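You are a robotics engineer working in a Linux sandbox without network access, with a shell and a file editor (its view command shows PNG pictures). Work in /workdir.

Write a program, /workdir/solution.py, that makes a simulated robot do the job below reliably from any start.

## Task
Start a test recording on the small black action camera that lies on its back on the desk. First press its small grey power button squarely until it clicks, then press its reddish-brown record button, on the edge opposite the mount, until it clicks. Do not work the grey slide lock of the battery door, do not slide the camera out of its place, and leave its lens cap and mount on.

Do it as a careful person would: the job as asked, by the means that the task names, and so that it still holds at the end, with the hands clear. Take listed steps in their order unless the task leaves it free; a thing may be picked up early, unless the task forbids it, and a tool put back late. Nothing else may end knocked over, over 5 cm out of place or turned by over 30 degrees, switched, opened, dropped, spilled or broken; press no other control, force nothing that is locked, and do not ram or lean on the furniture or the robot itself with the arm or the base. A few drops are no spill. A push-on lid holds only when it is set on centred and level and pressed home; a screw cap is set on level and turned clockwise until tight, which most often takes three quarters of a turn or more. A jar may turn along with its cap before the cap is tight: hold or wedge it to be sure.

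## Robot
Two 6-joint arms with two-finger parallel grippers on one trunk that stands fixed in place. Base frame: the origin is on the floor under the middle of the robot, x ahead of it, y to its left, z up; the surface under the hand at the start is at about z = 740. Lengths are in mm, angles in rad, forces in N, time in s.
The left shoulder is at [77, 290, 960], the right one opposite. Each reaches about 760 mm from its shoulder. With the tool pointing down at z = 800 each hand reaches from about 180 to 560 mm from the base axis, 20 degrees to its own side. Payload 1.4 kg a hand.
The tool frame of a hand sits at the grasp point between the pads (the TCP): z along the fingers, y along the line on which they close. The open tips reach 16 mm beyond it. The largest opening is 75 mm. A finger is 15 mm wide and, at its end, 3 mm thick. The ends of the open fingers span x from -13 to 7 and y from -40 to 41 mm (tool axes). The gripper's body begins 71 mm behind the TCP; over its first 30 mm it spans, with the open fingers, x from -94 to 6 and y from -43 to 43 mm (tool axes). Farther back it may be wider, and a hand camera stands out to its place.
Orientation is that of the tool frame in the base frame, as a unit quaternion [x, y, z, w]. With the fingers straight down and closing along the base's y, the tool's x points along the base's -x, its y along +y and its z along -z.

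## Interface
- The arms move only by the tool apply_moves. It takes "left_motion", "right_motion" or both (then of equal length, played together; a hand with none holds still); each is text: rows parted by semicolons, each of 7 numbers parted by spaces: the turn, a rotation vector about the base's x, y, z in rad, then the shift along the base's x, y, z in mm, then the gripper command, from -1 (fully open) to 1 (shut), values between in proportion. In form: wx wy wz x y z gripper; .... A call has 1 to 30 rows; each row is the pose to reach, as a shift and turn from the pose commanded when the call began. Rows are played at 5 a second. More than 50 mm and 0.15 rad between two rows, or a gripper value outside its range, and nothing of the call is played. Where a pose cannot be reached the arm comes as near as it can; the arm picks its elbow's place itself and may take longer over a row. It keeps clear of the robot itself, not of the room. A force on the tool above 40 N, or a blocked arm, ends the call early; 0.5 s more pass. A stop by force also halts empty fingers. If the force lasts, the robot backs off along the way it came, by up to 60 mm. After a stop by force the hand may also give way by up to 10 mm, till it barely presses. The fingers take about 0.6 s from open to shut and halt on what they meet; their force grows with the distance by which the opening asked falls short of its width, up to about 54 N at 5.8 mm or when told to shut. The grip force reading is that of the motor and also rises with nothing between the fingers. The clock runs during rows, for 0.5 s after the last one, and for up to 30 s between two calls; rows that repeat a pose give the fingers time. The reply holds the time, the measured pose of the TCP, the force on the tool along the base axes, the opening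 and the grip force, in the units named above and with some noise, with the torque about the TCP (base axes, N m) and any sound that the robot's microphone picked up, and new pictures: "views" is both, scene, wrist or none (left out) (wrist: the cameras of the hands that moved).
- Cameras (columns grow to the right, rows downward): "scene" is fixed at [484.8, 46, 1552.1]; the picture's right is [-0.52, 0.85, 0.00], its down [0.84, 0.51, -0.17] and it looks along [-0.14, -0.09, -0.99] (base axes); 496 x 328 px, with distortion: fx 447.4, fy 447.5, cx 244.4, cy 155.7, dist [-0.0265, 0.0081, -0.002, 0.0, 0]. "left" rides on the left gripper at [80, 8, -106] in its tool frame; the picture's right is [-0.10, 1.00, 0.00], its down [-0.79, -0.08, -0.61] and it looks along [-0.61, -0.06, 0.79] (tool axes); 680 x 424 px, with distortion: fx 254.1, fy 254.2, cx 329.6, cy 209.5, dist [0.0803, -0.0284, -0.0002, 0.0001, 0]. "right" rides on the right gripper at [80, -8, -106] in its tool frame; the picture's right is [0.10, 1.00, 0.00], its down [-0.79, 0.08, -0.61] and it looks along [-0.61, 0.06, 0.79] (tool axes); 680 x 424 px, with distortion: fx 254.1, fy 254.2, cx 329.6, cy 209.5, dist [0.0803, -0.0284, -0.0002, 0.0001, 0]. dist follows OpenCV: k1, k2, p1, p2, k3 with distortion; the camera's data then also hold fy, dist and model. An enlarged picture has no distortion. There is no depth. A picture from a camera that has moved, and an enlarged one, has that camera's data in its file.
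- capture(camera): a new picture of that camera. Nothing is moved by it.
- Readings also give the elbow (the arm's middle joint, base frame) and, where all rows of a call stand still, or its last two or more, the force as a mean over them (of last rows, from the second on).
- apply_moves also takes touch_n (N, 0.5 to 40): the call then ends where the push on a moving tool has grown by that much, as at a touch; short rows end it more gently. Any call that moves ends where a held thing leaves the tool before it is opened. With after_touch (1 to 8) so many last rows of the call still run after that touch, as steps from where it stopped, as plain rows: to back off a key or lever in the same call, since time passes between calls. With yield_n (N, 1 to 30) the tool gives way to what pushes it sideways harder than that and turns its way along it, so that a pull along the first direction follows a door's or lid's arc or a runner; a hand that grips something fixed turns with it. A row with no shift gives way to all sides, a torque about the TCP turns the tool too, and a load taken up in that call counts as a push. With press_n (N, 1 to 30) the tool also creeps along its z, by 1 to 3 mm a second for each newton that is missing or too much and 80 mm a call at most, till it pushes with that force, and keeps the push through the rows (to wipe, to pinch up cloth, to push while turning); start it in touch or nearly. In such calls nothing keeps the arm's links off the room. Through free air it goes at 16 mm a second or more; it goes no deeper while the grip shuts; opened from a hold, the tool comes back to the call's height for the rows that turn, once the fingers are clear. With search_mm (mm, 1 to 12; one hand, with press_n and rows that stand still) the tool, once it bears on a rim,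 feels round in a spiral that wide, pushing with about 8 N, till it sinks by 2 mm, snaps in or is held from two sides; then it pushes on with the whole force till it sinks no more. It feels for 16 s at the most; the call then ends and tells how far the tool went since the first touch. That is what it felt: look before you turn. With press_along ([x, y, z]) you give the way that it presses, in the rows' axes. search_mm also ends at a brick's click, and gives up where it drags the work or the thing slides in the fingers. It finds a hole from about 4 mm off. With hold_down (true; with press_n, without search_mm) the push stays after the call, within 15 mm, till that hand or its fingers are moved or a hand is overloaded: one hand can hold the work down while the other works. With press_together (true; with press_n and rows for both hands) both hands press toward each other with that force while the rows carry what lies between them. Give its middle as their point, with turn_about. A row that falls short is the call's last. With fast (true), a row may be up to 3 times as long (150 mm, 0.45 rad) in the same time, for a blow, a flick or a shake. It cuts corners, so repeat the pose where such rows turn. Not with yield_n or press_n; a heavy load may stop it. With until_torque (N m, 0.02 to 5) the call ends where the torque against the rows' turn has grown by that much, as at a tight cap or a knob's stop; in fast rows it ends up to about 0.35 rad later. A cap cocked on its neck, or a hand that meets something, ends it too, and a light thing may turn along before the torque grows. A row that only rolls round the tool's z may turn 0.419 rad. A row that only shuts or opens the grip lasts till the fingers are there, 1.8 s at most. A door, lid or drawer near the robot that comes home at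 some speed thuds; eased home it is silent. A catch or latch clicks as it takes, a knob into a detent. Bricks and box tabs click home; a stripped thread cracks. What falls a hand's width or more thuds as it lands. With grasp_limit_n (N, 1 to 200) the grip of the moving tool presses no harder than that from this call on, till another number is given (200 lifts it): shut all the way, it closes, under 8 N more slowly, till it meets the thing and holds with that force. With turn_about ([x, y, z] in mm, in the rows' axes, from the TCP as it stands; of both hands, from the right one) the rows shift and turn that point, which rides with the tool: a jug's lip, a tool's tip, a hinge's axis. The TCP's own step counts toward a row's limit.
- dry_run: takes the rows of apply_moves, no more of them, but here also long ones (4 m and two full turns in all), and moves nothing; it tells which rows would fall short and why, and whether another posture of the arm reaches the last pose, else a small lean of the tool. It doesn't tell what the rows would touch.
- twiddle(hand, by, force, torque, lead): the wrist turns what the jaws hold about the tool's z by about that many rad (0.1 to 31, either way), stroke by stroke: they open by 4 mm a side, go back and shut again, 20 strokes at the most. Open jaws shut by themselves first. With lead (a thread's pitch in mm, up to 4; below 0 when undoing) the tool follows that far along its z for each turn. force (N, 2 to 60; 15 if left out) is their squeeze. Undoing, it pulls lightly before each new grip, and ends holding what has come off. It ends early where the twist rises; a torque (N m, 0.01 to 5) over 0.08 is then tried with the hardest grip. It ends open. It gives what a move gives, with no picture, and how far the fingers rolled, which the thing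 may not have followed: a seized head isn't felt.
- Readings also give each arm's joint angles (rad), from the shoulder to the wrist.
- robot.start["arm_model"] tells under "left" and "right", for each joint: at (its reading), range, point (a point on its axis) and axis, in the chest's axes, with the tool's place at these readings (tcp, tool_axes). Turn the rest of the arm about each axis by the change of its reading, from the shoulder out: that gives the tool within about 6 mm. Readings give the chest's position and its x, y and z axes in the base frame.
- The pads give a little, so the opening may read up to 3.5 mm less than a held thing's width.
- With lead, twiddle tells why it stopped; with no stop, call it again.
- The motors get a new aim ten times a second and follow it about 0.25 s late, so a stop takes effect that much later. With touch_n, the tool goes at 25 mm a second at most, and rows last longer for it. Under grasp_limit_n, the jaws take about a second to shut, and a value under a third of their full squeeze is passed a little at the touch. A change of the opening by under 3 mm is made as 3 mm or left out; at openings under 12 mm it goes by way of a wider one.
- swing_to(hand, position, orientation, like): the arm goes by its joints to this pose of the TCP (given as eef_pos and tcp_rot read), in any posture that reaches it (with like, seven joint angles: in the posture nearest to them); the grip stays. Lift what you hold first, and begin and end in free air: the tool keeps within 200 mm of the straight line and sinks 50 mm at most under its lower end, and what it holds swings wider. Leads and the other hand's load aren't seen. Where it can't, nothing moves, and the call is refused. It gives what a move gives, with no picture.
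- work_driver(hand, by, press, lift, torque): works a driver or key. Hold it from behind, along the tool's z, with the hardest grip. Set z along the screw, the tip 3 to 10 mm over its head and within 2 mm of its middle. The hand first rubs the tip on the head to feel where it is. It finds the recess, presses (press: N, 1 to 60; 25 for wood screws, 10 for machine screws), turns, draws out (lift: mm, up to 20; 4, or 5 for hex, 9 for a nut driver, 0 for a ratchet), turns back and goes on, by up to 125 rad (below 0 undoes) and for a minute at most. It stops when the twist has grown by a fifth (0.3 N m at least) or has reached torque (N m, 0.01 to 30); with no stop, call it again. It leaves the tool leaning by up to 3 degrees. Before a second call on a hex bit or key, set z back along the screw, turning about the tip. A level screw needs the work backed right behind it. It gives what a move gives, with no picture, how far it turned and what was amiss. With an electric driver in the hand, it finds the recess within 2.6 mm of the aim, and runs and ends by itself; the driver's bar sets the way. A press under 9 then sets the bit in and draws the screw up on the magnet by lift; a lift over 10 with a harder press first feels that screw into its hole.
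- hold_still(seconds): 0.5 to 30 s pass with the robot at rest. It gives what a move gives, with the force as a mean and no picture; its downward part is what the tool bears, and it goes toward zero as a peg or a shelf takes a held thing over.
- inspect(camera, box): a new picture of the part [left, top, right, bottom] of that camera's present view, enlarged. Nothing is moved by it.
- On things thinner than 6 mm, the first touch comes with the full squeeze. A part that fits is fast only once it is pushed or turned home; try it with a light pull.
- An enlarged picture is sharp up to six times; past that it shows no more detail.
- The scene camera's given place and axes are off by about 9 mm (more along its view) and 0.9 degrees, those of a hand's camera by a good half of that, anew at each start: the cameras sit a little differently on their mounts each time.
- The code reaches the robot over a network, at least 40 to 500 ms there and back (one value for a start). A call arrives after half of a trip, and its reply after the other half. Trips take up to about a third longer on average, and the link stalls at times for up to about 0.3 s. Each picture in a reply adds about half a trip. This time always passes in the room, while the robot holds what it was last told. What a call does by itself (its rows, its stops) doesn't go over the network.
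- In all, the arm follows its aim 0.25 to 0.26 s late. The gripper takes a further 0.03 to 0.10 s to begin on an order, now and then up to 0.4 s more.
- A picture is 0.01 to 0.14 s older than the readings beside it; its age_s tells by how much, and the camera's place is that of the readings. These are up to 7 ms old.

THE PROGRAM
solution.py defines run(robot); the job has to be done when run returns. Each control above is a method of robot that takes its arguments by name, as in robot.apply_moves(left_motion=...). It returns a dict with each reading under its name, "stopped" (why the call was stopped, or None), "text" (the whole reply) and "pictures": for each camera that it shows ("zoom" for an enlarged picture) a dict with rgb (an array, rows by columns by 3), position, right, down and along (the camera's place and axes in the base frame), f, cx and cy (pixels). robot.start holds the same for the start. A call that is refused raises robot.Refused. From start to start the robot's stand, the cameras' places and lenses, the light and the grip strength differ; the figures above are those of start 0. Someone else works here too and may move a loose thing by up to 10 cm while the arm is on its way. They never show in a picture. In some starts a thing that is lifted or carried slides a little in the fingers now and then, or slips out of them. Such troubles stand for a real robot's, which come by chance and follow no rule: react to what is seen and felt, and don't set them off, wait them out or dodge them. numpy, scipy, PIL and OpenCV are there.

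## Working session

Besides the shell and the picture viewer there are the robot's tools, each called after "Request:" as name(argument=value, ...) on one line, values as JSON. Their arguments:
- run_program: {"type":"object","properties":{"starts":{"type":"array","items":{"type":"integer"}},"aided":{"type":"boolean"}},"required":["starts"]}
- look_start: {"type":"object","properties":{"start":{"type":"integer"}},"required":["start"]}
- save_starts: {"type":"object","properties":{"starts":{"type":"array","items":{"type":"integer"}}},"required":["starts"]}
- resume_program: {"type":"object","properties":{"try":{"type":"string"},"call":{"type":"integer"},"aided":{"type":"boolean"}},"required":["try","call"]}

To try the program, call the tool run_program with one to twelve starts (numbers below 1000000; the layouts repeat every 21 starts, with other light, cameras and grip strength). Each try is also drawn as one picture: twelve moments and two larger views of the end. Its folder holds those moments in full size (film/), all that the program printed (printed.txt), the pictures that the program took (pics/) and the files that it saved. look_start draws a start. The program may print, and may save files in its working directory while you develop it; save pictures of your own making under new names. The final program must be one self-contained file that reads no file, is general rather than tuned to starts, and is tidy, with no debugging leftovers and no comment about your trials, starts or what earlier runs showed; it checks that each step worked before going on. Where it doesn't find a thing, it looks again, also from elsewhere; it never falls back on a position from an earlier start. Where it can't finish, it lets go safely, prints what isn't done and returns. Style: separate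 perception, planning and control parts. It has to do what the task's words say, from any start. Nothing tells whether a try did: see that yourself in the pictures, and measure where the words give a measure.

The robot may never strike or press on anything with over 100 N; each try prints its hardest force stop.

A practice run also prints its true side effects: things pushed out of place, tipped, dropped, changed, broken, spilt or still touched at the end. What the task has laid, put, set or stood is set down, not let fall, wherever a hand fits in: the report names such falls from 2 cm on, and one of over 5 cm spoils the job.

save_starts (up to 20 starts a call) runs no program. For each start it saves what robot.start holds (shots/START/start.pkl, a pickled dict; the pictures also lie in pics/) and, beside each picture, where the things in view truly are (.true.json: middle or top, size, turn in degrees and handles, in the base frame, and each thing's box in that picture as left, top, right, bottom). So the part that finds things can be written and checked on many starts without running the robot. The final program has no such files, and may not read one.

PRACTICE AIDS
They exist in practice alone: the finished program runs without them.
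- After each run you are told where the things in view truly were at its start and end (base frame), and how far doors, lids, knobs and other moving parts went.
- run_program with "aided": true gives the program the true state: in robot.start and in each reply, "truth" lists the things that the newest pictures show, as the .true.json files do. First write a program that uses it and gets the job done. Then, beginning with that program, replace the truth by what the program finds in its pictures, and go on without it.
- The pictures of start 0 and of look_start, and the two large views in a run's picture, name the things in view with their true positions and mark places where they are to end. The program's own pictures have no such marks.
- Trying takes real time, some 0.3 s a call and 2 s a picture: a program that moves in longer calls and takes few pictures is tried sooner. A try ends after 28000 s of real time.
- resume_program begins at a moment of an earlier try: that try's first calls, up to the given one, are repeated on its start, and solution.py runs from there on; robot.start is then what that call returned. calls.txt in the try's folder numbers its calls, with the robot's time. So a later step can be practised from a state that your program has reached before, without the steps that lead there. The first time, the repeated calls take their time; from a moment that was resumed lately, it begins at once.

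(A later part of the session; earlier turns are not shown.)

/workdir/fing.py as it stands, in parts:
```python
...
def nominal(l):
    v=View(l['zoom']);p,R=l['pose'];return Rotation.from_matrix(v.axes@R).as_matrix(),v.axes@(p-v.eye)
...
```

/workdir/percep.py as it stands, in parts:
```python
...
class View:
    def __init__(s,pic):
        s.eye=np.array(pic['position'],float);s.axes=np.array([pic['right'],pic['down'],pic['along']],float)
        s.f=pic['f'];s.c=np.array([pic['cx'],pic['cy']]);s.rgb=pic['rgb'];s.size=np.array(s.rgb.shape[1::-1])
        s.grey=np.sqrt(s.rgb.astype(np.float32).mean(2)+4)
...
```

```bash
mkdir -p /workdir/src && cd /workdir/src && cat > a_geometry.py <<'EOF'
"""Switch on an action camera that lies on its back, then start a recording.

The power button is pressed from above with the shut fingertips. The record button is
pinched against the opposite edge, so that the camera is not pushed along the desk.
Both the camera and the fingers are measured in the hand camera's pictures, which
makes the aim independent of the errors in the arm's readings.

Lengths are in mm, angles in rad, forces in N.
"""
from collections import namedtuple

import cv2
import numpy as np
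from scipy.ndimage import map_coordinates
from scipy.spatial.transform import Rotation

# ---------------------------------------------------------------------------------------
# Geometry
# ---------------------------------------------------------------------------------------

X, Y, Z = np.eye(3)


def turn(vector):
    return Rotation.from_rotvec(vector).as_matrix()


def rotvec(matrix):
    return Rotation.from_matrix(matrix).as_rotvec()


def unit(vector):
    return np.asarray(vector, float) / np.linalg.norm(vector)


def axes_from(z, x):
    """The rotation with this z axis whose x axis is nearest to x."""
    z = unit(z)
    x = unit(x - z * (x @ z))
    return np.column_stack([x, np.cross(z, x), z])


class Pose:
    """A frame with rotation R and origin t; called, it maps points out of the frame."""

    def __init__(self, R, t):
        self.R, self.t = np.asarray(R, float), np.asarray(t, float)

    def __call__(self, points):
        return points @ self.R.T + self.t

    def __matmul__(self, other):
        return Pose(self.R @ other.R, self(other.t))

    def inverse(self):
        return Pose(self.R.T, -self.t @ self.R)

    def moved(self, shift, spin=(0, 0, 0)):
        return Pose(turn(spin) @ self.R, self.t + shift)

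    def way_to(self, other):
        """Shift and rotation vector that lead to the other pose."""
        return np.r_[other.t - self.t, rotvec(other.R @ self.R.T)]


# ---------------------------------------------------------------------------------------
# Shapes. The action camera's frame lies in the middle of its front face, with x toward
# the battery door, y toward the mount and z out of the face.
# ---------------------------------------------------------------------------------------

DESK_HEIGHT = 740.0
FACE_HEIGHT = DESK_HEIGHT + 26.0
REST_TILT = np.radians(4)                 # the mount props up its side of the camera

RoundedBox = namedtuple("RoundedBox", "x y half_x half_y corner top fillet")
BODY = RoundedBox(0.0, 0.0, 33.0, 23.0, 8.2, 0.0, 2.0)
LENS_CAP = RoundedBox(-15.57, -7.0, 17.55, 16.1, 7.84, 7.9, 0.67)
DISPLAY = np.array([[5.77, -17.2, 0.7], [29.27, -17.2, 0.7], [29.27, -1.82, 0.7], [5.77, -1.82, 0.7]])
POWER_BUTTON = np.array([21.0, 10.97, 1.9])
POWER_SYMBOL_RADII = (1.78, 2.49)
RECORD_FACE_Y = -25.0
GAP_MIDDLE_X = 21.5                       # between the mount's plate and its thumb screw's knob

# A finger in tool axes, with y counted outward from its inner face.
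FINGERTIP = np.array([6.0, 0.0, 16.0])    # the corner that faces the hand camera
FINGER_BACK = np.array([[5.68, 2.2, 14.5], [6.48, 6.44, -10.87], [7.74, 12.96, -28.0]])
FINGER_INSIDE = np.array([[5.0, -0.49, 17.99], [-6.4, -0.49, 17.99], [-21.32, -0.54, 0.0]])
FULL_OPENING = 75.0


EOF
cat > b_perception.py <<'EOF'
# ---------------------------------------------------------------------------------------
# Perception
# ---------------------------------------------------------------------------------------

Outline = namedtuple("Outline", "points tangents bright slack part")
Sighting = namedtuple("Sighting", "pose score parts")
PARTS = DISPLAY_PART, SYMBOL_PART, OUTER_RIM_PART, INNER_RIM_PART, CAP_PART = range(5)


class View:
    """A picture with its pinhole camera, placed in the base frame."""

    def __init__(self, picture):
        self.pose = Pose(np.column_stack([picture[k] for k in ("right", "down", "along")]), picture["position"])
        self.eye = self.pose.t
        self.f, self.centre = picture["f"], np.array([picture["cx"], picture["cy"]])
        self.size = np.array(picture["rgb"].shape[1::-1])
        self.grey = np.sqrt(picture["rgb"].astype(np.float32).mean(axis=2) + 4)

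    def project(self, points):
        local = (points - self.eye) @ self.pose.R
        return self.centre + self.f * local[..., :2] / np.maximum(local[..., 2:], 1)

    def shows(self, pixels):
        return ((pixels >= 2) & (pixels <= self.size - 3)).all(axis=-1)

    def scale(self, point):
        """Pixels per mm at this point."""
        return self.f / max((point - self.eye) @ self.pose.R[:, 2], 1)

    def box_around(self, point, radius):
        """The box to enlarge in order to see this far around the point."""
        half = min(self.scale(point) * radius / self.size[0], 0.5) * self.size
        middle = np.clip(self.project(point), half, self.size - half)
        return [int(v) for v in np.r_[middle - half, middle + half]]

    def blurred(self, sigma):
        return cv2.GaussianBlur(self.grey, (0, 0), sigma)


def stroke(points, tangents, bright, slack, part):
    """Edge points, their tangents, the way to the brighter side and the allowed error."""
    shape = np.shape(points)
    return Outline(points, np.broadcast_to(tangents, shape), np.broadcast_to(bright, shape),
                   np.full(shape[0], slack), np.full(shape[0], part))


def straight(start, end, count, bright, slack, part=0):
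    return stroke(np.linspace(start, end, count + 2)[1:-1], unit(end - start), bright, slack, part)


def join(strokes):
    return Outline(*(np.concatenate(field) for field in zip(*strokes)))


def select(outline, keep):
    return Outline(*(field[keep] for field in outline))


def perimeter(box, count_x, count_y):
    """Points and outward normals around the top of a rounded box."""
    inner = np.array([box.half_x, box.half_y, 0]) - [box.corner, box.corner, 0]
    points, normals = [], []
    for k, signs in enumerate([(1, 1, 0), (-1, 1, 0), (-1, -1, 0), (1, -1, 0)]):
        pivot = np.array([box.x, box.y, box.top]) + inner * signs
        count = (count_x, count_y)[k % 2]
        around = [(k + (i + 0.5) / 4, 0) for i in range(4)]
        along = [(k + 1, (i + 0.5) / count * 2 * inner[k % 2]) for i in range(count)]
        for quarter, run in around + along:
            cos, sin = np.cos(quarter * np.pi / 2), np.sin(quarter * np.pi / 2)
            normals.append([cos, sin, 0])
            points.append(pivot + [box.corner * cos - run * sin, box.corner * sin + run * cos, 0])
    return np.array(points), np.array(normals)


BODY_EDGE, CAP_EDGE = perimeter(BODY, 18, 10), perimeter(LENS_CAP, 6, 6)


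def on_fillet(box, points, normals, angle):
    """Where the rounded edge of the box has turned by this angle from its top."""
    angle = np.reshape(angle, (-1, 1))
    return points + box.fillet * ((np.sin(angle) - 1) * normals + (np.cos(angle) - 1) * Z)


def behind_cap(points, eye):
    hidden = np.zeros(len(points), bool)
    straight_half = np.array([LENS_CAP.half_x, LENS_CAP.half_y]) + 0.7 - LENS_CAP.corner
    for height in (3.0, LENS_CAP.top - 1):
        crossing = points + (eye - points) * (height - points[:, 2:]) / (eye[2] - points[:, 2:])
        beyond = np.abs(crossing[:, :2] - [LENS_CAP.x, LENS_CAP.y]) - straight_half
        hidden |= np.linalg.norm(np.maximum(beyond, 0), axis=1) < LENS_CAP.corner
    return hidden


def camera_outline(eye):
    """The edges of the action camera that are seen from this point of its own frame."""
    strokes = [straight(a, b, (16, 11)[k % 2], unit(np.cross(b - a, Z)), 0.1, DISPLAY_PART)
               for k, (a, b) in enumerate(zip(DISPLAY, np.roll(DISPLAY, -1, axis=0)))]
    angles = np.radians(np.linspace(-45, 225, 10))
    out = np.column_stack([np.cos(angles), np.sin(angles), 0 * angles])
    for radius, side in zip(POWER_SYMBOL_RADII, (1, -1)):
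        strokes.append(stroke(POWER_BUTTON + radius * out, np.cross(Z, out), side * out, 0.1, SYMBOL_PART))

    beside_lock = (BODY_EDGE[0][:, 0] > 28) & (np.abs(BODY_EDGE[0][:, 1] - 9.5) < 4.5)
    points, out = (field[~beside_lock] for field in BODY_EDGE)
    facing = np.arctan2(((eye - points) * out).sum(axis=1), eye[2])
    shine_ends = np.minimum(np.pi / 2 + facing, 0.94 - 0.04 * facing)
    uphill = np.sin(shine_ends)[:, None] * Z - np.cos(shine_ends)[:, None] * out
    strokes.append(stroke(on_fillet(BODY, points, out, shine_ends), np.cross(Z, out), uphill, 0.25, OUTER_RIM_PART))
    strokes.append(stroke(on_fillet(BODY, points, out, -0.03), np.cross(Z, out), out, 0.5, INNER_RIM_PART))
    face = join(strokes)

    points, out = CAP_EDGE
    facing = np.arctan2(((eye - points) * out).sum(axis=1), eye[2] - LENS_CAP.top)
    cap = stroke(on_fillet(LENS_CAP, points, out, np.pi / 2 + facing), np.cross(Z, out), out, 0.25, CAP_PART)
    return join([select(face, ~behind_cap(face.points, eye)), select(cap, facing < 0)])


def finger_outline(opening):
    """The edges of both fingers as the hand camera sees them, in tool axes."""
    strokes = []
    for side in (-1, 1):
        tip, back, inside = ((shape + Y * opening / 2) * [1, side, 1]
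                             for shape in (FINGERTIP + np.outer([0.1, 1.3], Y), FINGER_BACK, FINGER_INSIDE))
        strokes += [straight(*tip, 3, Z, 0.08), straight(*back[:2], 14, Y, 0.08), straight(*back[1:], 7, Y, 0.08)]
        if opening > FULL_OPENING / 2:
            strokes += [straight(*inside[:2], 6, Y, 0.08), straight(*inside[1:], 8, Y, 0.08)]
    return join(strokes)


def draw(project, pose, outline):
    """The outline under a projection: its points and their normals toward the bright side."""
    pixels = project(pose(outline.points))
    along = project(pose(outline.points + 0.1 * outline.tangents)) - pixels
    bright = project(pose(outline.points + 0.1 * outline.bright)) - pixels
    normals = along[:, ::-1] * [-1, 1] / (np.linalg.norm(along, axis=1, keepdims=True) + 1e-9)
    return pixels, normals * np.sign((bright * normals).sum(axis=1, keepdims=True))


def find_edges(image, pixels, normals, reach, either_way):
    """Offset and strength of the best edge along each normal."""
    steps = np.arange(-np.ceil(reach) - 1, np.ceil(reach) + 1.1, 0.5)
    line = pixels[:, None] + steps[None, :, None] * normals[:, None]
    across = (normals[:, ::-1] * [-1, 1])[:, None]
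    profile = np.mean([map_coordinates(image, (line + k * across).T[::-1], order=1, mode="nearest").T
                       for k in (-1.5, 0, 1.5)], axis=0)
    slope = profile[:, 2:] - profile[:, :-2]
    if either_way:
        slope = np.abs(slope)
    steps, before, here, after = steps[2:-2], slope[:, :-2], slope[:, 1:-1], slope[:, 2:]
    strength = np.maximum(here, 0) * (here >= before) * (here >= after)
    best = np.arange(len(pixels)), np.argmax(np.sqrt(strength) * np.exp(-0.5 * (steps / reach) ** 2), axis=1)
    bend = np.minimum(before - 2 * here + after, -1e-6)
    return steps[best[1]] + 0.25 * np.clip(((before - after) / bend)[best], -1, 1), strength[best]


Misses = namedtuple("Misses", "distance jacobian sigma found part")


def edge_misses(view, image, pose, outline, reach, floor, either_way=False):
    """How far the outline lies from the edges in the image, and how a motion changes that."""
    pixels, normals = draw(view.project, pose, outline)
    shown = view.shows(pixels)
    points, scale = pose(outline.points), view.scale(pose.t)
    distance, strength = find_edges(image, pixels, normals, max(reach * scale, 2), either_way)
    by_shift = np.column_stack([((view.project(points + 1e-3 * axis) - pixels) * normals).sum(axis=1) / 1e-3
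                                for axis in (X, Y, Z)])
    jacobian = np.hstack([by_shift, np.cross(points - pose.t, by_shift)])
    sigma = np.hypot(np.hypot(outline.slack, reach / 8) * scale, 0.3)
    return Misses(distance[shown], jacobian[shown], sigma[shown], strength[shown] > floor, outline.part[shown])


def robust_motion(misses, to_prior, prior_sigma):
    """The small motion that best explains the misses, and which edges agree with it."""
    distance, jacobian, sigma = misses.distance, misses.jacobian, misses.sigma
    prior, motion = 1 / np.square(prior_sigma), np.zeros(6)
    for width in (6, 3, 2, 2, 2):
        weight = misses.found / sigma ** 2 / (1 + ((distance - jacobian @ motion) / sigma / width) ** 2) ** 2
        motion = np.linalg.solve(jacobian.T @ (weight[:, None] * jacobian) + np.diag(prior),
                                 jacobian.T @ (weight * distance) + prior * to_prior)
    return motion, misses.found & (np.abs(distance - jacobian @ motion) < 1.5 * sigma)


def fit_camera(view, guess):
    """Pull the action camera's outline from a near guess onto the picture's edges."""
    scale = view.scale(guess.t)
    image, floor, pose = view.blurred(max(0.6, 0.15 * scale)), 0.35 / max(2, 0.6 * scale), guess
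    for reach in (3, 2.5, 2, 1.5, 1, 0.8, 0.6, 0.6):
        misses = edge_misses(view, image, pose, camera_outline(pose.inverse()(view.eye)), reach, floor)
        motion, agree = robust_motion(misses, pose.way_to(guess), [60, 60, 12, 0.05, 0.05, 0.2])
        pose = pose.moved(motion[:3], motion[3:])
    parts = [agree[misses.part == part].sum() / max((misses.part == part).sum(), 5) for part in PARTS]
    return Sighting(pose, agree.sum() / max(len(agree), 100), parts)


def lying_poses(view, place, yaws, heights=(0,), tilts=(0,)):
    """Ways in which the camera may lie on the line of sight through this place."""
    sight = view.eye - place
    axis = unit(np.cross(Z, sight) + 1e-6 * X)
    return [Pose(turn(axis * tilt) @ turn(Z * yaw) @ turn(X * REST_TILT), place + height * sight / sight[2])
            for yaw in yaws for height in heights for tilt in tilts]


def match_poses(view, place, radius, poses):
    """Slide each pose over a top view around the place; gives the best matches first."""
    density, margin, sectors = 1.2, 72, 16
    grid = np.arange(-int(radius * density) - margin, int(radius * density) + margin + 1) / density
    pixels = view.project(place + np.dstack(np.meshgrid(grid, grid, 0))).astype(np.float32)
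    image = view.blurred(max(0.3 * view.scale(place) / density, 0.3))
    top = cv2.GaussianBlur(cv2.remap(image, pixels, None, cv2.INTER_LINEAR, borderMode=cv2.BORDER_REPLICATE), (0, 0), 0.6)
    gx, gy = (cv2.Sobel(top, cv2.CV_32F, *order, scale=1 / 8) for order in ((1, 0), (0, 1)))
    size = np.hypot(gx, gy) + 1e-6
    strength = view.shows(pixels) * size ** 2 / (size ** 2 + 0.25 ** 2)
    maps = []
    for angle in np.arange(sectors) * 2 * np.pi / sectors:
        response = strength * np.maximum((gx * np.cos(angle) + gy * np.sin(angle)) / size, 0) ** 8
        maps.append(cv2.GaussianBlur(cv2.dilate(response.astype(np.float32), np.ones((3, 3))), (0, 0), 1.0))
    maps = np.array(maps) - cv2.blur(np.mean(maps, axis=0), (15, 15))

    def onto_top_view(points):
        flat = points + (view.eye - points) * (place[2] - points[:, 2:]) / (view.eye[2] - points[:, 2:])
        return (flat - place)[:, :2] * density

    span, matches = len(grid) - 2 * margin, []
    for pose in poses:
        outline = camera_outline(pose.inverse()(view.eye))
        cells, normals = draw(onto_top_view, pose, select(outline, outline.part != SYMBOL_PART))
        cells = np.clip(np.round(cells).astype(int) + margin, 0, 2 * margin)
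        facing = np.round(np.arctan2(normals[:, 1], normals[:, 0]) / (2 * np.pi) * sectors).astype(int) % sectors
        votes = np.zeros((span, span), np.float32)
        for (column, row), sector in zip(cells, facing):
            votes += maps[sector, row:row + span, column:column + span]
        row, column = np.unravel_index(votes.argmax(), votes.shape)
        shift = np.array([grid[column + margin], grid[row + margin], 0]) * (view.eye - pose.t)[2] / (view.eye - place)[2]
        matches.append((votes.max() / len(cells), pose.moved(shift)))
    return sorted(matches, key=lambda match: -match[0])


def yaw_of(pose):
    return np.arctan2(pose.R[1, 0], pose.R[0, 0])


def likely_poses(view, place, radius, count):
    """The best distinct matches of the camera around a place, however it is turned."""
    distinct = []
    for score, pose in match_poses(view, place, radius, lying_poses(view, place, np.radians(np.arange(0, 360, 6)))):
        ways = [other.way_to(pose) for _, other in distinct]
        if all(np.linalg.norm(way[:3]) > 20 or abs(way[5]) > 0.3 for way in ways):
            distinct.append((score, pose))
        if len(distinct) == count:
            break
    return distinct


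def is_camera(sighting):
    parts = sighting.parts
    return sighting.score > 0.8 and parts[DISPLAY_PART] > 0.5 and parts[CAP_PART] > 0.45


def camera_near(view, guess):
    """The camera, if it lies within about 20 mm of the guess; else None."""
    poses = lying_poses(view, guess.t, yaw_of(guess) + np.radians([-5, 0, 5]),
                        (-16, -8, 0, 8, 16, 24), np.radians([-4, 0, 4]))
    fits = [fit_camera(view, pose) for _, pose in match_poses(view, guess.t, 20, poses)[:4]]
    return max(filter(is_camera, fits), key=lambda fit: fit.score, default=None)


def camera_around(view, place, radius):
    """The camera, if it lies anywhere within the radius; else None."""
    fits = [camera_near(view, pose) for _, pose in likely_poses(view, place, radius, 3)]
    return max(filter(None, fits), key=lambda fit: fit.score, default=None)


def match_fingers(shots, nominal):
    """Slide the fingers' outline around its nominal pose in the hand camera's frame."""
    shifts = np.stack(np.meshgrid(*(np.arange(-14, 14, step) for step in (0.3, 0.5, 0.8))), axis=-1).reshape(-1, 3)
    votes = np.zeros(len(shifts))
    for view, opening in shots:
        outline = select(finger_outline(opening), slice(None, None, 2))
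        normals = draw(view.project, view.pose @ nominal, outline)[1]
        image = view.blurred(1.0) - view.blurred(4.0)
        gx, gy = (cv2.Sobel(image, cv2.CV_32F, *order, scale=1 / 8) for order in ((1, 0), (0, 1)))
        for point, normal in zip(nominal(outline.points), normals):
            response = (gx * normal[0] + gy * normal[1]) ** 2 / (gx ** 2 + gy ** 2 + 0.05 ** 2)
            pixels = np.clip(np.round(view.project(view.pose(point + shifts))).astype(int), 0, view.size - 1)
            votes += response[pixels[:, 1], pixels[:, 0]]
    return nominal.moved(shifts[votes.argmax()])


def fit_fingers(shots, nominal):
    """The tool's true pose in the hand camera's frame, from views at two openings."""
    pose = match_fingers(shots, nominal)
    for reach in (1.5, 1, 0.6, 0.5):
        each = []
        for view, opening in shots:
            misses = edge_misses(view, view.blurred(0.9), view.pose @ pose, finger_outline(opening), reach, 0.08, True)
            each.append(misses._replace(jacobian=misses.jacobian @ np.kron(np.eye(2), view.pose.R)))
        misses = Misses(*(np.concatenate(field) for field in zip(*each)))
        motion, agree = robust_motion(misses, pose.way_to(nominal), [20, 20, 20, 0.01, 0.01, 0.01])
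        pose = pose.moved(motion[:3], motion[3:])
    return Sighting(pose, agree.sum() / max(len(agree), 100), None)


EOF
cd /workdir && cat src/a_geometry.py src/b_perception.py > P.py && cat > t4.py <<'EOF'
from P import *
import pickle,time
np.set_printoptions(suppress=True,linewidth=200,precision=2)
for s in (3,4,5,7,8,9):
    _,log,H,O,Ro=pickle.load(open(f'runs/007_start{s}/log.pkl','rb'))
    t=time.time()
    v=View(log[3]['zoom']);p,R=log[3]['pose'];nom=v.pose.inverse()@Pose(R,p)
    f=fit_fingers([(View(log[i]['zoom']),log[i]['width']) for i in (3,6)],nom)
    d=nom.inverse()@f.pose
    print(s,'fingers',d.t,np.degrees(rotvec(d.R)),round(f.score,2),round(time.time()-t,1))
    for i in (1,4,5,7,8,10,11,12):
        v=View(log[i]['zoom']);t=time.time()
        r=camera_around(v,O,130 if i in(4,10) else 50)
        if r is None: print('  ',i,None);continue
        tl=r.pose.inverse()@v.pose@f.pose
        print('  ',i,r.pose.t-O,np.degrees(rotvec(Ro.T@r.pose.R)),round(r.score,2),np.array(r.parts),tl(FINGERTIP) if i>1 else '',round(time.time()-t,1))
EOF
python t4.py
```

```text
3 fingers [  5.37  -4.   -11.62] [0.17 0.55 0.22] 1.0 0.8
   1 [ -8.59 -14.47  -2.95] [-1.23  1.58 -0.11] 0.97 [0.93 1.   0.96 1.   1.  ]  0.5
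   4 [  4.25 -14.5   11.25] [-0.31 -1.26 -1.02] 0.94 [1.   1.   0.79 1.   0.94] [20.16 27.07 93.75] 0.7
   5 [  2.84 -13.23  10.94] [-0.44 -1.21 -0.91] 0.99 [1.   1.   0.96 1.   1.  ] [19.35 22.32 62.48] 0.5
   7 [  2.21 -12.92  11.08] [-0.71 -1.36 -0.91] 0.98 [1.   1.   0.92 1.   1.  ] [15.52 21.29 36.74] 0.5
   8 [  2.04 -11.94  10.7 ] [-0.7  -1.49 -0.87] 0.98 [1.   1.   0.92 1.   1.  ] [19.68 19.08 27.31] 0.6
   10 [ -3.99 -14.75   9.31] [-1.11 -2.13 -0.97] 0.93 [0.79 1.   0.93 1.   1.  ] [13.45 14.96 62.84] 0.8
   11 [ -3.7  -12.48   9.59] [-1.3  -2.2  -0.71] 0.96 [0.81 1.   1.   1.   1.  ] [17.51 11.48 49.51] 0.5
   12 [ -4.32 -12.17   9.64] [-1.75 -2.61 -0.59] 0.93 [0.73 1.   0.98 1.   1.  ] [13.57 11.74 23.88] 0.5
4 fingers [-4.83 -2.91  0.17] [0.21 1.12 0.49] 1.0 0.6
   1 [ -0.96 -10.81   4.31] [-0.86  0.43 -0.21] 0.94 [0.94 1.   0.82 1.   1.  ]  0.5
   4 [20.45  0.35  0.74] [ 0.96 -3.66  0.39] 0.93 [0.98 1.   0.79 1.   0.93] [12.23 23.14 93.85] 0.7
   5 [16.29  0.73  0.38] [ 0.93 -3.77  0.46] 0.98 [1.   1.   0.92 1.   1.  ] [11.53 18.55 59.64] 0.5
   7 [13.85 -0.44 -0.01] [ 0.87 -3.9   0.33] 0.98 [1.   1.   0.94 1.   1.  ] [18.08 18.16 43.07] 0.5
   8 [11.38 -0.92  0.  ] [ 0.86 -3.94  0.27] 0.98 [1.   1.   0.92 1.   1.  ] [14.54 17.77 25.13] 0.5
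   10 [ 19.17 -13.49   6.83] [ 0.   -4.67  0.7 ] 0.94 [0.73 1.   1.   1.   1.  ] [ 6.11 15.93 54.97] 0.7
   11 [ 16.24 -13.49   5.59] [-0.33 -4.73  0.82] 0.93 [0.71 1.   1.   1.   1.  ] [12.57 13.56 43.91] 0.5
   12 [ 14.09 -13.57   6.34] [-0.3  -4.77  0.89] 0.97 [0.85 1.   1.   1.   1.  ] [10.63 13.9  23.58] 0.5
5 fingers [-3.98 -4.38 -2.26] [0.42 1.16 0.2 ] 0.98 0.6
   1 [ 4.37 -0.69  4.72] [ 0.21 -0.17  0.28] 0.94 [0.96 1.   0.84 0.98 0.96]  0.5
   4 [14.7  -6.69 10.16] [-3.1  -1.73  0.91] 0.92 [0.93 0.75 0.86 1.   1.  ] [12.74 20.03 90.  ] 0.7
   5 [11.13 -4.61  8.58] [-3.33 -1.47  0.77] 0.97 [1.  1.  0.9 1.  1. ] [15.76 18.43 57.04] 0.5
   7 [ 9.8  -2.55  7.34] [-3.32 -1.37  0.82] 0.98 [1.   1.   0.92 1.   1.  ] [15.87 17.03 39.28] 0.5
   8 [ 9.27 -2.07  7.76] [-3.39 -1.5   0.78] 0.98 [1.   1.   0.92 1.   1.  ] [17.3  15.13 23.18] 0.6
   10 [  8.32 -17.31   7.2 ] [-4.05 -1.84  0.25] 0.97 [0.88 1.   0.98 1.   1.  ] [11.02 14.91 57.54] 0.8
   11 [  7.28 -14.37   5.43] [-3.92 -1.56  0.35] 0.98 [0.97 1.   0.94 1.   1.  ] [14.33 11.64 43.62] 0.6
   12 [  7.31 -12.62   5.54] [-3.7  -1.32  0.36] 0.98 [1.   1.   0.96 1.   0.95] [14.44 10.62 28.28] 0.5
7 fingers [ 4.29 -5.23 -6.54] [0.58 0.94 0.01] 0.99 0.7
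   1 [-3.37 -2.8   9.89] [-0.09  0.05  0.08] 0.92 [0.91 1.   0.8  1.   1.  ]  0.5
   4 [ 5.82 -7.78  5.79] [ 0.82 -1.77 -2.12] 0.9 [0.96 0.85 0.73 1.   0.9 ] [20.48 19.69 95.76] 0.7
   5 [  3.38 -10.5    5.46] [ 0.52 -1.65 -2.51] 0.98 [1.   1.   0.92 1.   0.97] [19.16 20.53 61.37] 0.5
   7 [ 3.2  -9.85  5.58] [ 0.23 -1.77 -2.44] 0.98 [1.   1.   0.92 1.   1.  ] [21.4  18.24 43.62] 0.5
   8 [ 2.87 -8.65  5.33] [ 0.22 -1.87 -2.34] 0.97 [1.   1.   0.92 1.   0.97] [22.27 16.76 29.75] 0.5
   10 [ -1.69 -12.55   5.18] [-0.64 -2.43 -2.36] 0.92 [0.65 1.   1.   1.   1.  ] [12.65 13.62 59.25] 0.7
   11 [ -2.72 -12.93   4.19] [-0.7  -2.33 -2.36] 0.94 [0.76 1.   0.98 1.   1.  ] [15.27 10.14 43.51] 0.5
   12 [ -2.25 -11.26   4.31] [-0.66 -2.2  -2.12] 0.98 [0.92 1.   1.   1.   1.  ] [10.62 10.72 22.64] 0.5
8 fingers [ 6.42  4.47 -6.21] [ 0.1   1.13 -0.14] 0.99 0.7
   1 [-1.1  -1.5   2.55] [ 0.17 -0.39  0.43] 0.97 [0.98 1.   0.93 0.98 1.  ]  0.5
   4 [  3.63 -11.48   7.41] [-1.2  -1.37  3.49] 0.94 [1.   1.   0.8  1.   0.97] [13.33 20.55 95.54] 0.8
   5 [ 3.02 -9.7   7.83] [-1.12 -1.59  3.64] 0.98 [1.   1.   0.92 1.   1.  ] [13.42 19.83 56.59] 0.5
   7 [  0.45 -11.75   6.7 ] [-1.22 -1.66  3.34] 0.98 [1.   1.   0.92 1.   1.  ] [15.11 18.41 39.39] 0.5
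   8 [ -0.24 -11.     6.8 ] [-1.22 -1.87  3.3 ] 0.98 [1.   1.   0.92 1.   1.  ] [10.81 18.61 17.16] 0.5
   10 [ 0.6  -9.36  7.27] [-2.44 -2.54  3.28] 0.99 [0.98 1.   0.98 1.   1.  ] [10.96 17.17 55.81] 0.7
   11 [-0.51 -8.37  6.88] [-2.97 -2.95  3.42] 0.97 [0.85 1.   1.   1.   1.  ] [11.58 14.78 36.34] 0.5
   12 [-1.88 -7.65  5.84] [-2.83 -2.75  3.33] 0.98 [0.97 1.   0.96 0.98 1.  ] [13.8  12.05 24.27] 0.5
9 fingers [ 4.93 -1.51 -1.69] [-0.08  1.14  0.32] 1.0 0.7
   1 [ -0.43  -5.29 -15.19] [ 0.08  0.99 -0.23] 0.97 [0.98 1.   0.93 0.98 1.  ]  0.5
   4 [ -5.46 -10.13   1.91] [-1.8   1.08 -3.74] 0.97 [1.   1.   0.92 1.   0.94] [23.99 22.93 97.  ] 0.7
   5 [-4.96 -9.34  2.12] [-2.16  0.9  -3.73] 1.0 [1. 1. 1. 1. 1.] [22.88 18.31 62.85] 0.5
   7 [-4.22 -8.48  2.75] [-2.22  0.74 -3.74] 1.0 [1. 1. 1. 1. 1.] [22.47 16.49 38.11] 0.5
   8 [-3.52 -6.32  1.93] [-2.12  0.7  -3.59] 0.99 [1.   1.   0.98 1.   1.  ] [21.81 15.17 24.11] 0.6
   10 [-3.5  -3.92 -0.45] [-0.82  0.9  -3.91] 0.98 [0.98 1.   0.96 1.   1.  ] [13.34  8.09 63.98] 0.7
   11 [-2.7  -3.7  -0.43] [-0.88  0.8  -3.82] 0.98 [0.93 1.   1.   1.   1.  ] [15.19  4.54 48.36] 0.5
   12 [-2.46 -2.75 -1.44] [-1.48  0.62 -3.73] 0.95 [0.8  1.   0.98 1.   1.  ] [14.96  3.66 26.47] 0.5
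```

```bash
cd /workdir/src && cat > c_planning.py <<'EOF'
# ---------------------------------------------------------------------------------------
# Planning
# ---------------------------------------------------------------------------------------

HOVER = 75.0                              # height of the fingertip over its goal for the first look
PINCH_OPENING = 55.0
PINCH_DEPTH = 12.0

# The goal is the tool's pose in the action camera's frame when the fingers are in place.
Plan = namedtuple("Plan", "hand goal")


class Kinematics:
    def __init__(self, model, chest):
        limits = np.array(model["range"])
        self.free = np.flatnonzero(limits[:, 1] > limits[:, 0])
        self.low, self.high = limits[self.free].T
        self.home = np.array(model["at"])[self.free]
        self.pivots = chest(np.array(model["point"])[self.free])
        self.axes = np.array([unit(axis) for axis in model["axis"]])[self.free] @ chest.R.T
        tool_axes = np.array(model["tool_axes"])
        self.tool = chest @ Pose(axes_from(tool_axes[2], tool_axes[0]), model["tcp"])

    def forward(self, joints):
        """The tool's pose and its Jacobian."""
        link, pivots, axes = Pose(np.eye(3), np.zeros(3)), [], []
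        for R, pivot, axis in zip(turn(self.axes * (joints - self.home)[:, None]), self.pivots, self.axes):
            pivots.append(link(pivot))
            axes.append(link.R @ axis)
            link = link @ Pose(R, pivot - R @ pivot)
        tool = link @ self.tool
        return tool, np.hstack([np.cross(axes, tool.t - pivots), axes]).T

    def inverse(self, target, joints):
        """Joint angles for the target near the given ones; None if it is out of reach."""
        weights = np.array([1, 1, 1, 200, 200, 200])
        for _ in range(40):
            tool, jacobian = self.forward(joints)
            error, jacobian = weights * tool.way_to(target), weights[:, None] * jacobian
            if np.linalg.norm(error) < 0.05:
                return joints
            step = np.linalg.solve(jacobian.T @ jacobian + 25 * np.eye(6), jacobian.T @ error)
            joints = np.clip(joints + step * min(1, 0.4 / np.abs(step).max()), self.low, self.high)
        return None

    def reaches_easily(self, target):
        """Whether the target is reached with a bent elbow and away from the joint limits."""
        joints = self.inverse(target, self.home)
        return joints is not None and joints[2] > 0.7 and np.minimum(joints - self.low, self.high - joints).min() > 0.1


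def fingertip_at(point, R):
    return Pose(R, point - R @ FINGERTIP)


def power_goals(camera, shoulder):
    """Shut fingers on the power button, leaning away from the shoulder no more than needed."""
    outward = unit((POWER_BUTTON - camera.inverse()(shoulder)) * [1, 1, 0])
    for degrees in range(0, 42, 2):
        lean = np.radians(degrees)
        for side in (-1, 1):
            viewer = turn(Z * side * np.radians(80)) @ outward
            R = axes_from(outward * np.sin(lean) - Z * np.cos(lean) - 0.07 * viewer, viewer)
            blocks_view = viewer @ POWER_BUTTON > 0
            yield degrees + 10 * blocks_view, fingertip_at(POWER_BUTTON + 1.5 * viewer + min(10 * lean, 1.5) * outward, R)


def record_goals(camera, shoulder):
    """One finger before the record button, the other in the gap beside the mount."""
    middle_y = (BODY.half_y + RECORD_FACE_Y) / 2
    for degrees in range(4, 50, 2):
        pitch = np.radians(degrees)
        for side in (1, -1):
            R = axes_from(side * X * np.sin(pitch) - Z * np.cos(pitch), -side * X)
            yield abs(degrees - 20) + 10 * (side < 0), fingertip_at([GAP_MIDDLE_X - 3.5 * side, middle_y, -PINCH_DEPTH], R)


def choose_plan(goals, camera, arms):
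    """The cheapest of the goals that one of the arms reaches, also from above; else None."""
    options = [(cost, Plan(hand, goal)) for hand, arm in arms.items() for cost, goal in goals(camera, arm.pivots[0])]
    for _, plan in sorted(options, key=lambda option: option[0]):
        if all(arms[plan.hand].reaches_easily(camera @ plan.goal.moved(Z * height)) for height in (0, HOVER)):
            return plan
    return None


EOF
cat > d_control.py <<'EOF'
# ---------------------------------------------------------------------------------------
# Control
# ---------------------------------------------------------------------------------------

# How far each joint trails its aim while it moves.
JOINT_LAG = np.array([3, 12, 8, 3, 5, 4]) * 1e-3
FINE_JOINTS = [0, 1, 3]


class Link:
    def __init__(self, robot):
        self.robot, self.readings, self.clicks = robot, dict(robot.start), 0

    def call(self, control, **arguments):
        reply = getattr(self.robot, control)(**arguments)
        self.readings.update(reply)
        extra = [l for l in reply["text"].split("\n") if not l.startswith(("left_", "right_", "chest", "time"))]
        if extra and control == "apply_moves": print("   >>", extra, reply["stopped"])
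        self.clicks += reply["text"].lower().count("click")
        return reply

    def enlarge(self, name, box):
        return View(self.call("inspect", camera=name, box=box)["pictures"]["zoom"])


class Arm:
    def __init__(self, link, hand):
        self.link, self.hand = link, hand
        start = link.robot.start
        chest = Pose(np.transpose(start["chest axes"]), start["chest position"])
        self.model = Kinematics(start["arm_model"][hand], chest)
        self.aim, self.grip = self.pose, -1.0
        self.lens = View(start["pictures"][hand])
        self.lens_mount = self.pose.inverse() @ self.lens.pose
        self.fingers = None

    def read(self, name):
        return np.array(self.link.readings[f"{self.hand}_{name}"])

    @property
    def pose(self):
        return Pose(Rotation.from_quat(self.read("tcp_rot")).as_matrix(), self.read("eef_pos"))

    @property
    def jacobian(self):
        return self.model.forward(self.read("joint angles")[self.model.free])[1]

    def go(self, target, rest=1, stride=25, **options):
        way = self.aim.way_to(target)
        count = int(max(np.linalg.norm(way[:3]) / stride, np.linalg.norm(way[3:]) / 0.12)) + 1
        shares = np.minimum(np.arange(1, count + rest + 1) / count, 1)
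        rows = ";".join(" ".join(f"{v:.5f}" for v in [*way[3:] * s, *way[:3] * s, self.grip]) for s in shares)
        reply = self.link.call("apply_moves", **{self.hand + "_motion": rows}, **options)
        self.aim = self.pose if reply["stopped"] else target

    def set_opening(self, opening, **options):
        self.grip = 1 - 2 * opening / FULL_OPENING
        self.go(self.aim, rest=5, **options)

    def reach(self, target):
        jacobian, pose = self.jacobian, self.pose
        steps = np.linalg.solve(jacobian, pose.way_to(target))
        lead = jacobian @ (np.clip(steps, -JOINT_LAG, JOINT_LAG))
        self.go(target.moved(lead[:3], lead[3:]), stride=15)

    def creep(self, shift):
        jacobian, pose = self.jacobian, self.pose
        at_tip = jacobian[:3] + np.cross(jacobian[3:].T, pose.R @ FINGERTIP).T
        steps = np.zeros(6)
        steps[FINE_JOINTS] = np.linalg.solve(at_tip[:, FINE_JOINTS], shift)
        lead = np.linalg.solve(jacobian, pose.way_to(self.aim))
        sign = np.sign(steps)
        needed = np.abs(steps) * np.linalg.norm(at_tip, axis=0) > 0.25
        lead = np.where(needed, steps + sign * np.maximum(sign * lead, JOINT_LAG), np.clip(lead, -JOINT_LAG / 3, JOINT_LAG / 3))
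        way = jacobian @ lead
        self.go(pose.moved(way[:3], way[3:]), stride=8)

    def look_at(self, point, radius):
        box = self.lens.box_around(self.lens.pose((self.pose @ self.lens_mount).inverse()(point)), radius)
        return self.link.enlarge(self.hand, box)

    def measure_fingers(self):
        shots = []
        for opening, radius in ((FULL_OPENING, 55), (0, 40)):
            self.set_opening(opening)
            shots.append((self.look_at(self.pose(5 * Z), radius), opening))
        fit = fit_fingers(shots, self.lens_mount.inverse())
        print("fingers", fit.score, (self.lens_mount @ fit.pose).t, self.read("width"))
        self.fingers = self.lens_mount @ fit.pose


def run(robot):
    np.set_printoptions(suppress=True, precision=1, linewidth=200)
    link = Link(robot)
    arms = {hand: Arm(link, hand) for hand in ("left", "right")}
    for hand, side in (("left", 1), ("right", -1)):
        arms[hand].go(Pose(arms[hand].pose.R, [300, 300 * side, 980]), stride=40)
    scene = View(robot.start["pictures"]["scene"])
    place = np.array([500, 30, FACE_HEIGHT])
    score, camera = likely_poses(link.enlarge("scene", scene.box_around(place, 230)), place, 150, 1)[0]
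    camera = camera_near(link.enlarge("scene", scene.box_around(camera.t, 100)), camera).pose
    models = {hand: arm.model for hand, arm in arms.items()}

    def look(camera, radius=60):
        view = arm.look_at(camera.t, radius)
        seen = fit_camera(view, camera)
        if seen.score < 0.9:
            seen = camera_near(view, camera) or camera_around(view, camera.t, 100)
        tool = seen.pose.inverse() @ arm.pose @ arm.fingers
        print("  tip", tool(FINGERTIP) - plan.goal(FINGERTIP), "rot", np.degrees(plan.goal.way_to(tool)[3:]), "%.2f" % seen.score, "cam", seen.pose.t, "F", arm.read("contact_force"),
              "lead", 1e3 * np.linalg.solve(arm.jacobian, arm.pose.way_to(arm.aim)), "w", arm.read("width"), arm.read("finger_force"))
        return seen.pose

    def target(height):
        return camera @ plan.goal.moved(Z * height) @ arm.fingers.inverse()

    def creep_to(height):
        arm.creep(camera(plan.goal(FINGERTIP) + Z * height) - (arm.pose @ arm.fingers)(FINGERTIP))

    plan = choose_plan(power_goals, camera, models)
    arm = arms[plan.hand]
    print(plan.hand, plan.goal.R[:, 2] * 57.3)
    arm.go(camera @ plan.goal.moved(Z * HOVER))
    arm.measure_fingers()
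    camera = look(camera, 110)
    arm.reach(target(35)); camera = look(camera)
    arm.reach(target(18)); camera = look(camera)
    for height in (11, 6, 3, 1, -1, -2, -2, -2, -2, -2, -2, -2, -2, -2, -2):
        creep_to(height); camera = look(camera)
        if link.clicks or np.linalg.norm(arm.read("contact_force")) > 28: break
    arm.reach(target(50)); camera = look(camera)
    print("clicks", link.clicks)
    link.clicks = 0
    plan = choose_plan(record_goals, camera, models)
    print(plan.hand, plan.goal.R[:, 2] * 57.3)
    arm = arms[plan.hand]
    arm.set_opening(PINCH_OPENING)
    arm.go(camera @ plan.goal.moved(Z * HOVER))
    camera = look(camera, 110)
    arm.reach(target(45)); camera = look(camera)
    arm.reach(target(28)); camera = look(camera)
    for height in (21, 16, 11, 6, 2, 0):
        creep_to(height); camera = look(camera)
    for limit in (6, 10, 15, 21, 28):
        arm.set_opening(0, grasp_limit_n=limit); camera = look(camera)
        if link.clicks: break
    arm.set_opening(PINCH_OPENING); camera = look(camera)
    for height in (6, 14):
        creep_to(height); camera = look(camera)
    arm.reach(target(100))
EOF
cat > z_dev.py <<'EOF'


_run = run
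def run(robot):
    import pickle, traceback
    log = []
    class Proxy:
        start = robot.start
        Refused = robot.Refused
        def __getattr__(self, name):
            def call(**kw):
                r = getattr(robot, name)(**kw)
                log.append((name, kw, r))
                return r
            return call
    try:
        _run(Proxy())
    except Exception:
        traceback.print_exc()
    pickle.dump((robot.start, log), open("log.pkl", "wb"))
EOF
cd /workdir && cat > build.sh <<'EOF'
#!/bin/bash
cd /workdir
cat src/a_geometry.py src/b_perception.py src/c_planning.py src/d_control.py > P.py
cat P.py "$@" > solution.py
python -c "import solution"
EOF
chmod +x build.sh && ./build.sh src/z_dev.py && python - <<'EOF'
import pickle,time
from P import *
np.set_printoptions(suppress=True,precision=2)
st=pickle.load(open('shots/0/start.pkl','rb'))
print([k for k in st]);print(st['text'][:200]); print(st['arm_model']['left'])
chest=Pose(np.transpose(st["chest axes"]), st["chest position"])
M={h:Kinematics(st['arm_model'][h],chest) for h in('left','right')}
for c in ((499,34),(549,84),(549,34),(600,0),(620,34),(450,-50),(400,100)):
    cam=Pose(turn(Z*-.052)@turn(X*REST_TILT),[*c,766])
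    for g in (power_goals,record_goals):
        t=time.time();p=choose_plan(g,cam,M)
        print(c,p and (p.hand,np.degrees(np.arccos(-p.goal.R[2,2])).round(),p.goal.R[:,0],M[p.hand].inverse(cam@p.goal,M[p.hand].home)),round(time.time()-t,2))
EOF
```

```text
['stopped', 'text', 'time', 'left_eef_pos', 'left_tcp_rot', 'left_contact_force', 'left_torque', 'left_width', 'left_finger_force', 'left_joint angles', 'left_elbow', 'right_eef_pos', 'right_tcp_rot', 'right_contact_force', 'right_torque', 'right_width', 'right_finger_force', 'right_joint angles', 'right_elbow', 'chest position', 'chest axes', 'pictures', 'arm_model']
time: 0.0
left_eef_pos: [309.0, 130.1, 969.0]
left_tcp_rot: [0.001, 1.0, -0.001, 0.005]
left_contact_force: [0.0, -0.6, 0.8]
left_torque: [0.01, -0.02, -0.03]
left_width: 74.9
left_finger_force: 0.0
l
{'at': [0.52814, 0.24539, 0.0, 1.59069, 1.29521, 1.57551, 0.52569], 'range': [[-2.58309, 3.01942], [-1.53589, 2.05949], [0.0, 0.0], [0.03491, 3.05433], [-1.53589, 1.53589], [0.03491, 3.10669], [-2.05949, 2.05949]], 'point': [[60.0, 300.0, -40.9], [77.3, 289.9, 0.0], [77.3, 289.9, 0.0], [132.7, 257.6, 256.1], [350.5, 130.5, 249.8], [385.3, 110.2, 176.2], [351.5, 130.1, 140.5]], 'axis': [[0.0, 0.0, -1.0], [0.5039, 0.8638, 0.0], [0.0, 0.0, 0.0], [0.5039, 0.8638, 0.0], [0.5039, 0.8638, 0.0], [0.8637, -0.5039, 0.0103], [-0.0112, 0.0012, 0.9999]], 'slides': [False, False, False, False, False, False, False], 'tcp': [309.0, 130.1, 9.0], 'tool_axes': [[-0.9999, 0.0024, -0.0112], [0.0024, 1.0, -0.0011], [0.0112, -0.0012, -0.9999]]}
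(499, 34) ('left', np.float64(8.0), array([-0.29, -0.96, -0.05]), array([0.46, 1.06, 0.99, 0.98, 1.7 , 1.67])) 0.04
(499, 34) ('left', np.float64(20.0), array([-0.94,  0.  , -0.34]), array([0.56, 1.12, 0.94, 0.8 , 1.8 , 0.47])) 0.01
(549, 84) ('left', np.float64(12.0), array([-0.17, -0.99, -0.03]), array([0.34, 1.09, 0.95, 0.92, 1.69, 1.67])) 0.1
(549, 84) ('left', np.float64(24.0), array([-0.91,  0.  , -0.41]), array([0.45, 1.13, 0.93, 0.71, 1.79, 0.34])) 0.04
(549, 34) ('left', np.float64(18.0), array([-0.25, -0.97, -0.02]), array([0.42, 1.08, 1.01, 0.78, 1.68, 1.66])) 0.13
(549, 34) ('left', np.float64(30.0), array([-0.87,  0.  , -0.5 ]), array([0.54, 1.14, 0.93, 0.62, 1.86, 0.41])) 0.13
(600, 0) ('left', np.float64(30.0), array([-0.27, -0.96,  0.01]), array([0.43, 1.17, 0.9 , 0.57, 1.67, 1.64])) 0.3
(600, 0) ('right', np.float64(42.0), array([-0.74,  0.  , -0.67]), array([0.55, 1.22, 0.88, 0.38, 1.92, 0.51])) 0.4
(620, 34) ('left', np.float64(32.0), array([-0.21, -0.98,  0.02]), array([0.37, 1.15, 0.96, 0.49, 1.66, 1.63])) 0.32
(620, 34) ('left', np.float64(44.0), array([-0.72,  0.  , -0.69]), array([0.51, 1.23, 0.87, 0.35, 1.93, 0.3 ])) 0.43
(450, -50) ('left', np.float64(10.0), array([-0.45, -0.89, -0.04]), array([0.64, 1.07, 0.98, 0.96, 1.69, 1.67])) 0.03
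(450, -50) ('right', np.float64(20.0), array([-0.94,  0.  , -0.34]), array([0.54, 0.83, 1.5 , 0.48, 1.71, 0.58])) 0.01
(400, 100) ('left', np.float64(4.0), array([-0.28, -0.96, -0.07]), array([0.43, 0.72, 1.62, 0.83, 1.71, 1.67])) 0.01
(400, 100) ('left', np.float64(20.0), array([-0.94,  0.  , -0.34]), array([0.56, 0.67, 1.8 , 0.39, 1.8 , 0.46])) 0.01/workdir/P.py:33: RuntimeWarning: invalid value encountered in divide
  return np.asarray(vector, float) / np.linalg.norm(vector)
```

```bash
cd /workdir && python - <<'EOF'
import re
p='src/c_planning.py';s=open(p).read()
s=s.replace('np.array([unit(axis) for axis in model["axis"]])[self.free] @ chest.R.T','np.array([chest.R @ unit(model["axis"][k]) for k in self.free])')
open(p,'w').write(s)
EOF
./build.sh src/z_dev.py
```

```text
(no output)
```

Request:
run_program(starts=[0])

```text
start 0: the program ran to its end; ended at 31 s after 31 calls; force stops 0; side effects: none; picture: runs/008_start0/film.png
truly, at the start (base frame, mm): camera power button middle [520.0, 42.0, 768.0], slid to -0.0 (shut 0.0, open 1.0); black lens cap middle [483.0, 26.0, 771.0], turned -3.0 degrees; fitted adhesive base middle [502.0, 88.0, 758.0], turned -6.0 degrees; mount buckle middle [503.0, 81.0, 757.0], turned to 0.0 degrees (shut 0.0, open 50.0); tilting camera mount middle [501.0, 66.0, 756.0], turned -3.0 degrees; action camera middle [499.0, 34.0, 757.0], turned -3.0 degrees; mount thumb screw middle [524.0, 68.0, 757.0], turned to 0.0 degrees (shut 0.0, open 180.0); camera battery door middle [533.0, 31.0, 754.0], turned to 0.2 degrees (shut 0.0, open 90.0); black storage case zip middle [570.0, -245.0, 767.0], slid to 0.0 (shut 104.0, open 0.0); blue storage case zip middle [635.0, 107.0, 766.0], slid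 to 104.0 (shut 104.0, open 0.0); housing buckle middle [645.0, -131.0, 757.0], turned to 0.0 degrees (shut 0.0, open -50.0); parcel scale tare button middle [584.0, 365.0, 759.0], slid to -0.0 (shut 0.0, open 2.0); housing thumb screw middle [650.0, -105.0, 757.0], turned to 0.0 degrees (shut 0.0, open 180.0); blue storage case lid middle [704.0, 154.0, 799.0], turned to -0.0 degrees (shut 0.0, open 180.0); black storage case middle [643.0, -284.0, 758.0], turned -80.0 degrees; clear dive housing middle [682.0, -112.0, 764.0], turned -78.0 degrees
truly, at the end (base frame, mm): camera power button middle [521.0, 42.0, 768.0], slid to -0.0 (shut 0.0, open 1.0); camera record button middle [515.0, 9.0, 752.0], slid to -0.0 (shut 0.0, open 1.0); battery door slide lock middle [534.0, 41.0, 766.0], slid to 0.0 (shut 0.0, open 5.0); black lens cap middle [484.0, 26.0, 771.0], turned -3.0 degrees; camera battery door middle [534.0, 31.0, 754.0], turned to 0.2 degrees (shut 0.0, open 90.0); action camera middle [500.0, 34.0, 757.0], turned -3.0 degrees; mount thumb screw middle [525.0, 67.0, 757.0], turned to 0.0 degrees (shut 0.0, open 180.0); tilting camera mount middle [502.0, 66.0, 756.0], turned -3.0 degrees; mount buckle middle [504.0, 81.0, 757.0], turned to 0.0 degrees (shut 0.0, open 50.0); fitted adhesive base middle [503.0, 87.0, 758.0], turned -6.0 degrees; blue storage case zip middle [635.0, 107.0, 766.0], slid to 104.0 (shut 104.0, open 0.0); housing thumb screw middle [650.0, -105.0, 757.0], turned to 0.0 degrees (shut 0.0, open 180.0); housing latch middle [681.0, -69.0, 754.0], turned to -0.0 degrees (shut 0.0, open 80.0); housing buckle middle [645.0, -131.0, 757.0], turned to 0.0 degrees (shut 0.0, open -50.0); blue storage case lid middle [704.0, 154.0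, 799.0], turned to -0.0 degrees (shut 0.0, open 180.0); clear dive housing middle [682.0, -112.0, 764.0], turned -78.0 degrees
truly, parts that move: camera power button slides from 0 (shut) to 1 (open) mm: -0 at the start, -0 to 0.8 on the way, -0 at the end; mount buckle turns from 0 (shut) to 50 (open) degrees: 0 at the start, 0 to 0 on the way, 0 at the end; mount thumb screw turns from 0 (shut) to 180 (open) degrees: 0 at the start, 0 to 0 on the way, 0 at the end; camera battery door turns from 0 (shut) to 90 (open) degrees: 0.2 at the start, 0.2 to 0.2 on the way, 0.2 at the end; black storage case zip slides from 104 (shut) to 0 (open) mm: 0 at the start, 0 to 0 on the way, 0 at the end; blue storage case zip slides from 104 (shut) to 0 (open) mm: 104 at the start, 104 to 104 on the way, 104 at the end; housing buckle turns from 0 (shut) to -50 (open) degrees: 0 at the start, 0 to 0 on the way, 0 at the end; parcel scale tare button slides from 0 (shut) to 2 (open) mm: -0 at the start, -0 to -0 on the way, -0 at the end
]"] None
  tip [ 3.3  3.3 27.8] rot [ 0.8  1.  -0.2] 0.98 cam [510.6  23.5 774.9] F [ 5.3 -1.4 -1.3] lead [  2.6 -35.6  32.7 -20.2   3.8   8.3] w 0.0 41.4
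   >> ["left joints allow a turn about the tool's z of: [0.524, -0.175]"] None
  tip [ 3.5  0.7 14.8] rot [ 0.4  0.3 -0.1] 0.99 cam [506.3  21.6 774.5] F [ 7.2 -3.4 -0.3] lead [  0.4 -30.5  32.  -17.8  -5.4   4.2] w 0.0 41.6
   >> ["left joints allow a turn about the tool's z of: [0.524, -0.175]"] None
  tip [-2.1  0.6 10.8] rot [ 0.8  1.5 -0.3] 0.98 cam [506.1  22.2 773.1] F [-10.8   7.8   1.2] lead [ 3.6 10.1  1.3 -4.9  0.   2. ] w 0.0 41.5
   >> ["left joints allow a turn about the tool's z of: [0.524, -0.175]"] None
  tip [ 0.4 -0.8  6.5] rot [ 0.7  1.1 -0.3] 0.96 cam [506.9  23.2 773.4] F [-2.3  1.6  0.4] lead [-1.9 10.1  7.7 -7.9 -0.7  0.3] w 0.0 41.8
   >> ["left joints allow a turn about the tool's z of: [0.524, -0.175]"] None
  tip [ 0.3 -0.9  4.2] rot [ 0.8  1.2 -0.3] 0.93 cam [507.2  24.3 773.1] F [-5.8  2.7  1.5] lead [-2.  14.3  1.3 -6.4  0.2  1.5] w 0.0 41.8
   >> ["left joints allow a turn about the tool's z of: [0.524, -0.175]"] None
  tip [-0.3 -0.9  3.9] rot [ 0.9  1.3 -0.3] 0.95 cam [508.   24.9 773. ] F [-6.4  4.   1.6] lead [ -3.8  18.4   3.6 -10.8  -0.5   0.7] w 0.0 41.5
   >> ["left joints allow a turn about the tool's z of: [0.524, -0.175]"] None
  tip [-0.1 -1.   3.6] rot [ 1.2  1.  -0. ] 0.94 cam [508.1  25.2 772.7] F [-7.   3.   3.4] lead [ -5.2  25.1   5.3 -18.4   1.2  -1.1] w 0.0 41.6
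   >> ["left joints allow a turn about the tool's z of: [0.524, -0.175]", 'heard: click'] None
  tip [ 0.  -0.9  3.3] rot [1.1 0.3 0.2] 0.88 cam [509.2  25.2 772.5] F [-8.2  5.   4. ] lead [ -5.8  33.7   3.8 -20.3   3.2   1.1] w 0.0 41.5
   >> ["left joints allow a turn about the tool's z of: [0.349, -0.175]"] None
  tip [-3.8  2.4 45.7] rot [-0.4  1.2  0. ] 0.98 cam [511.6  22.9 775.4] F [-2.4  2.1 -2.8] lead [ -0.5  -0.4 -34.2  15.1  -3.7  -1.5] w 0.0 41.8
clicks 1
left [ 19.6   0.  -53.8]
   >> ["left joints allow a turn about the tool's z of: [0.349, -0.175]"] None
   >> ["left joints allow a turn about the tool's z of: [2.618, -1.571]"] None
Traceback (most recent call last):
  File "solution.py", line 646, in run
    _run(Proxy())
    ~~~~^^^^^^^^^
  File "solution.py", line 618, in run
    camera = look(camera, 110)
  File "solution.py", line 588, in look
    tool = seen.pose.inverse() @ arm.pose @ arm.fingers
           ^^^^^^^^^
AttributeError: 'NoneType' object has no attribute 'pose'
```

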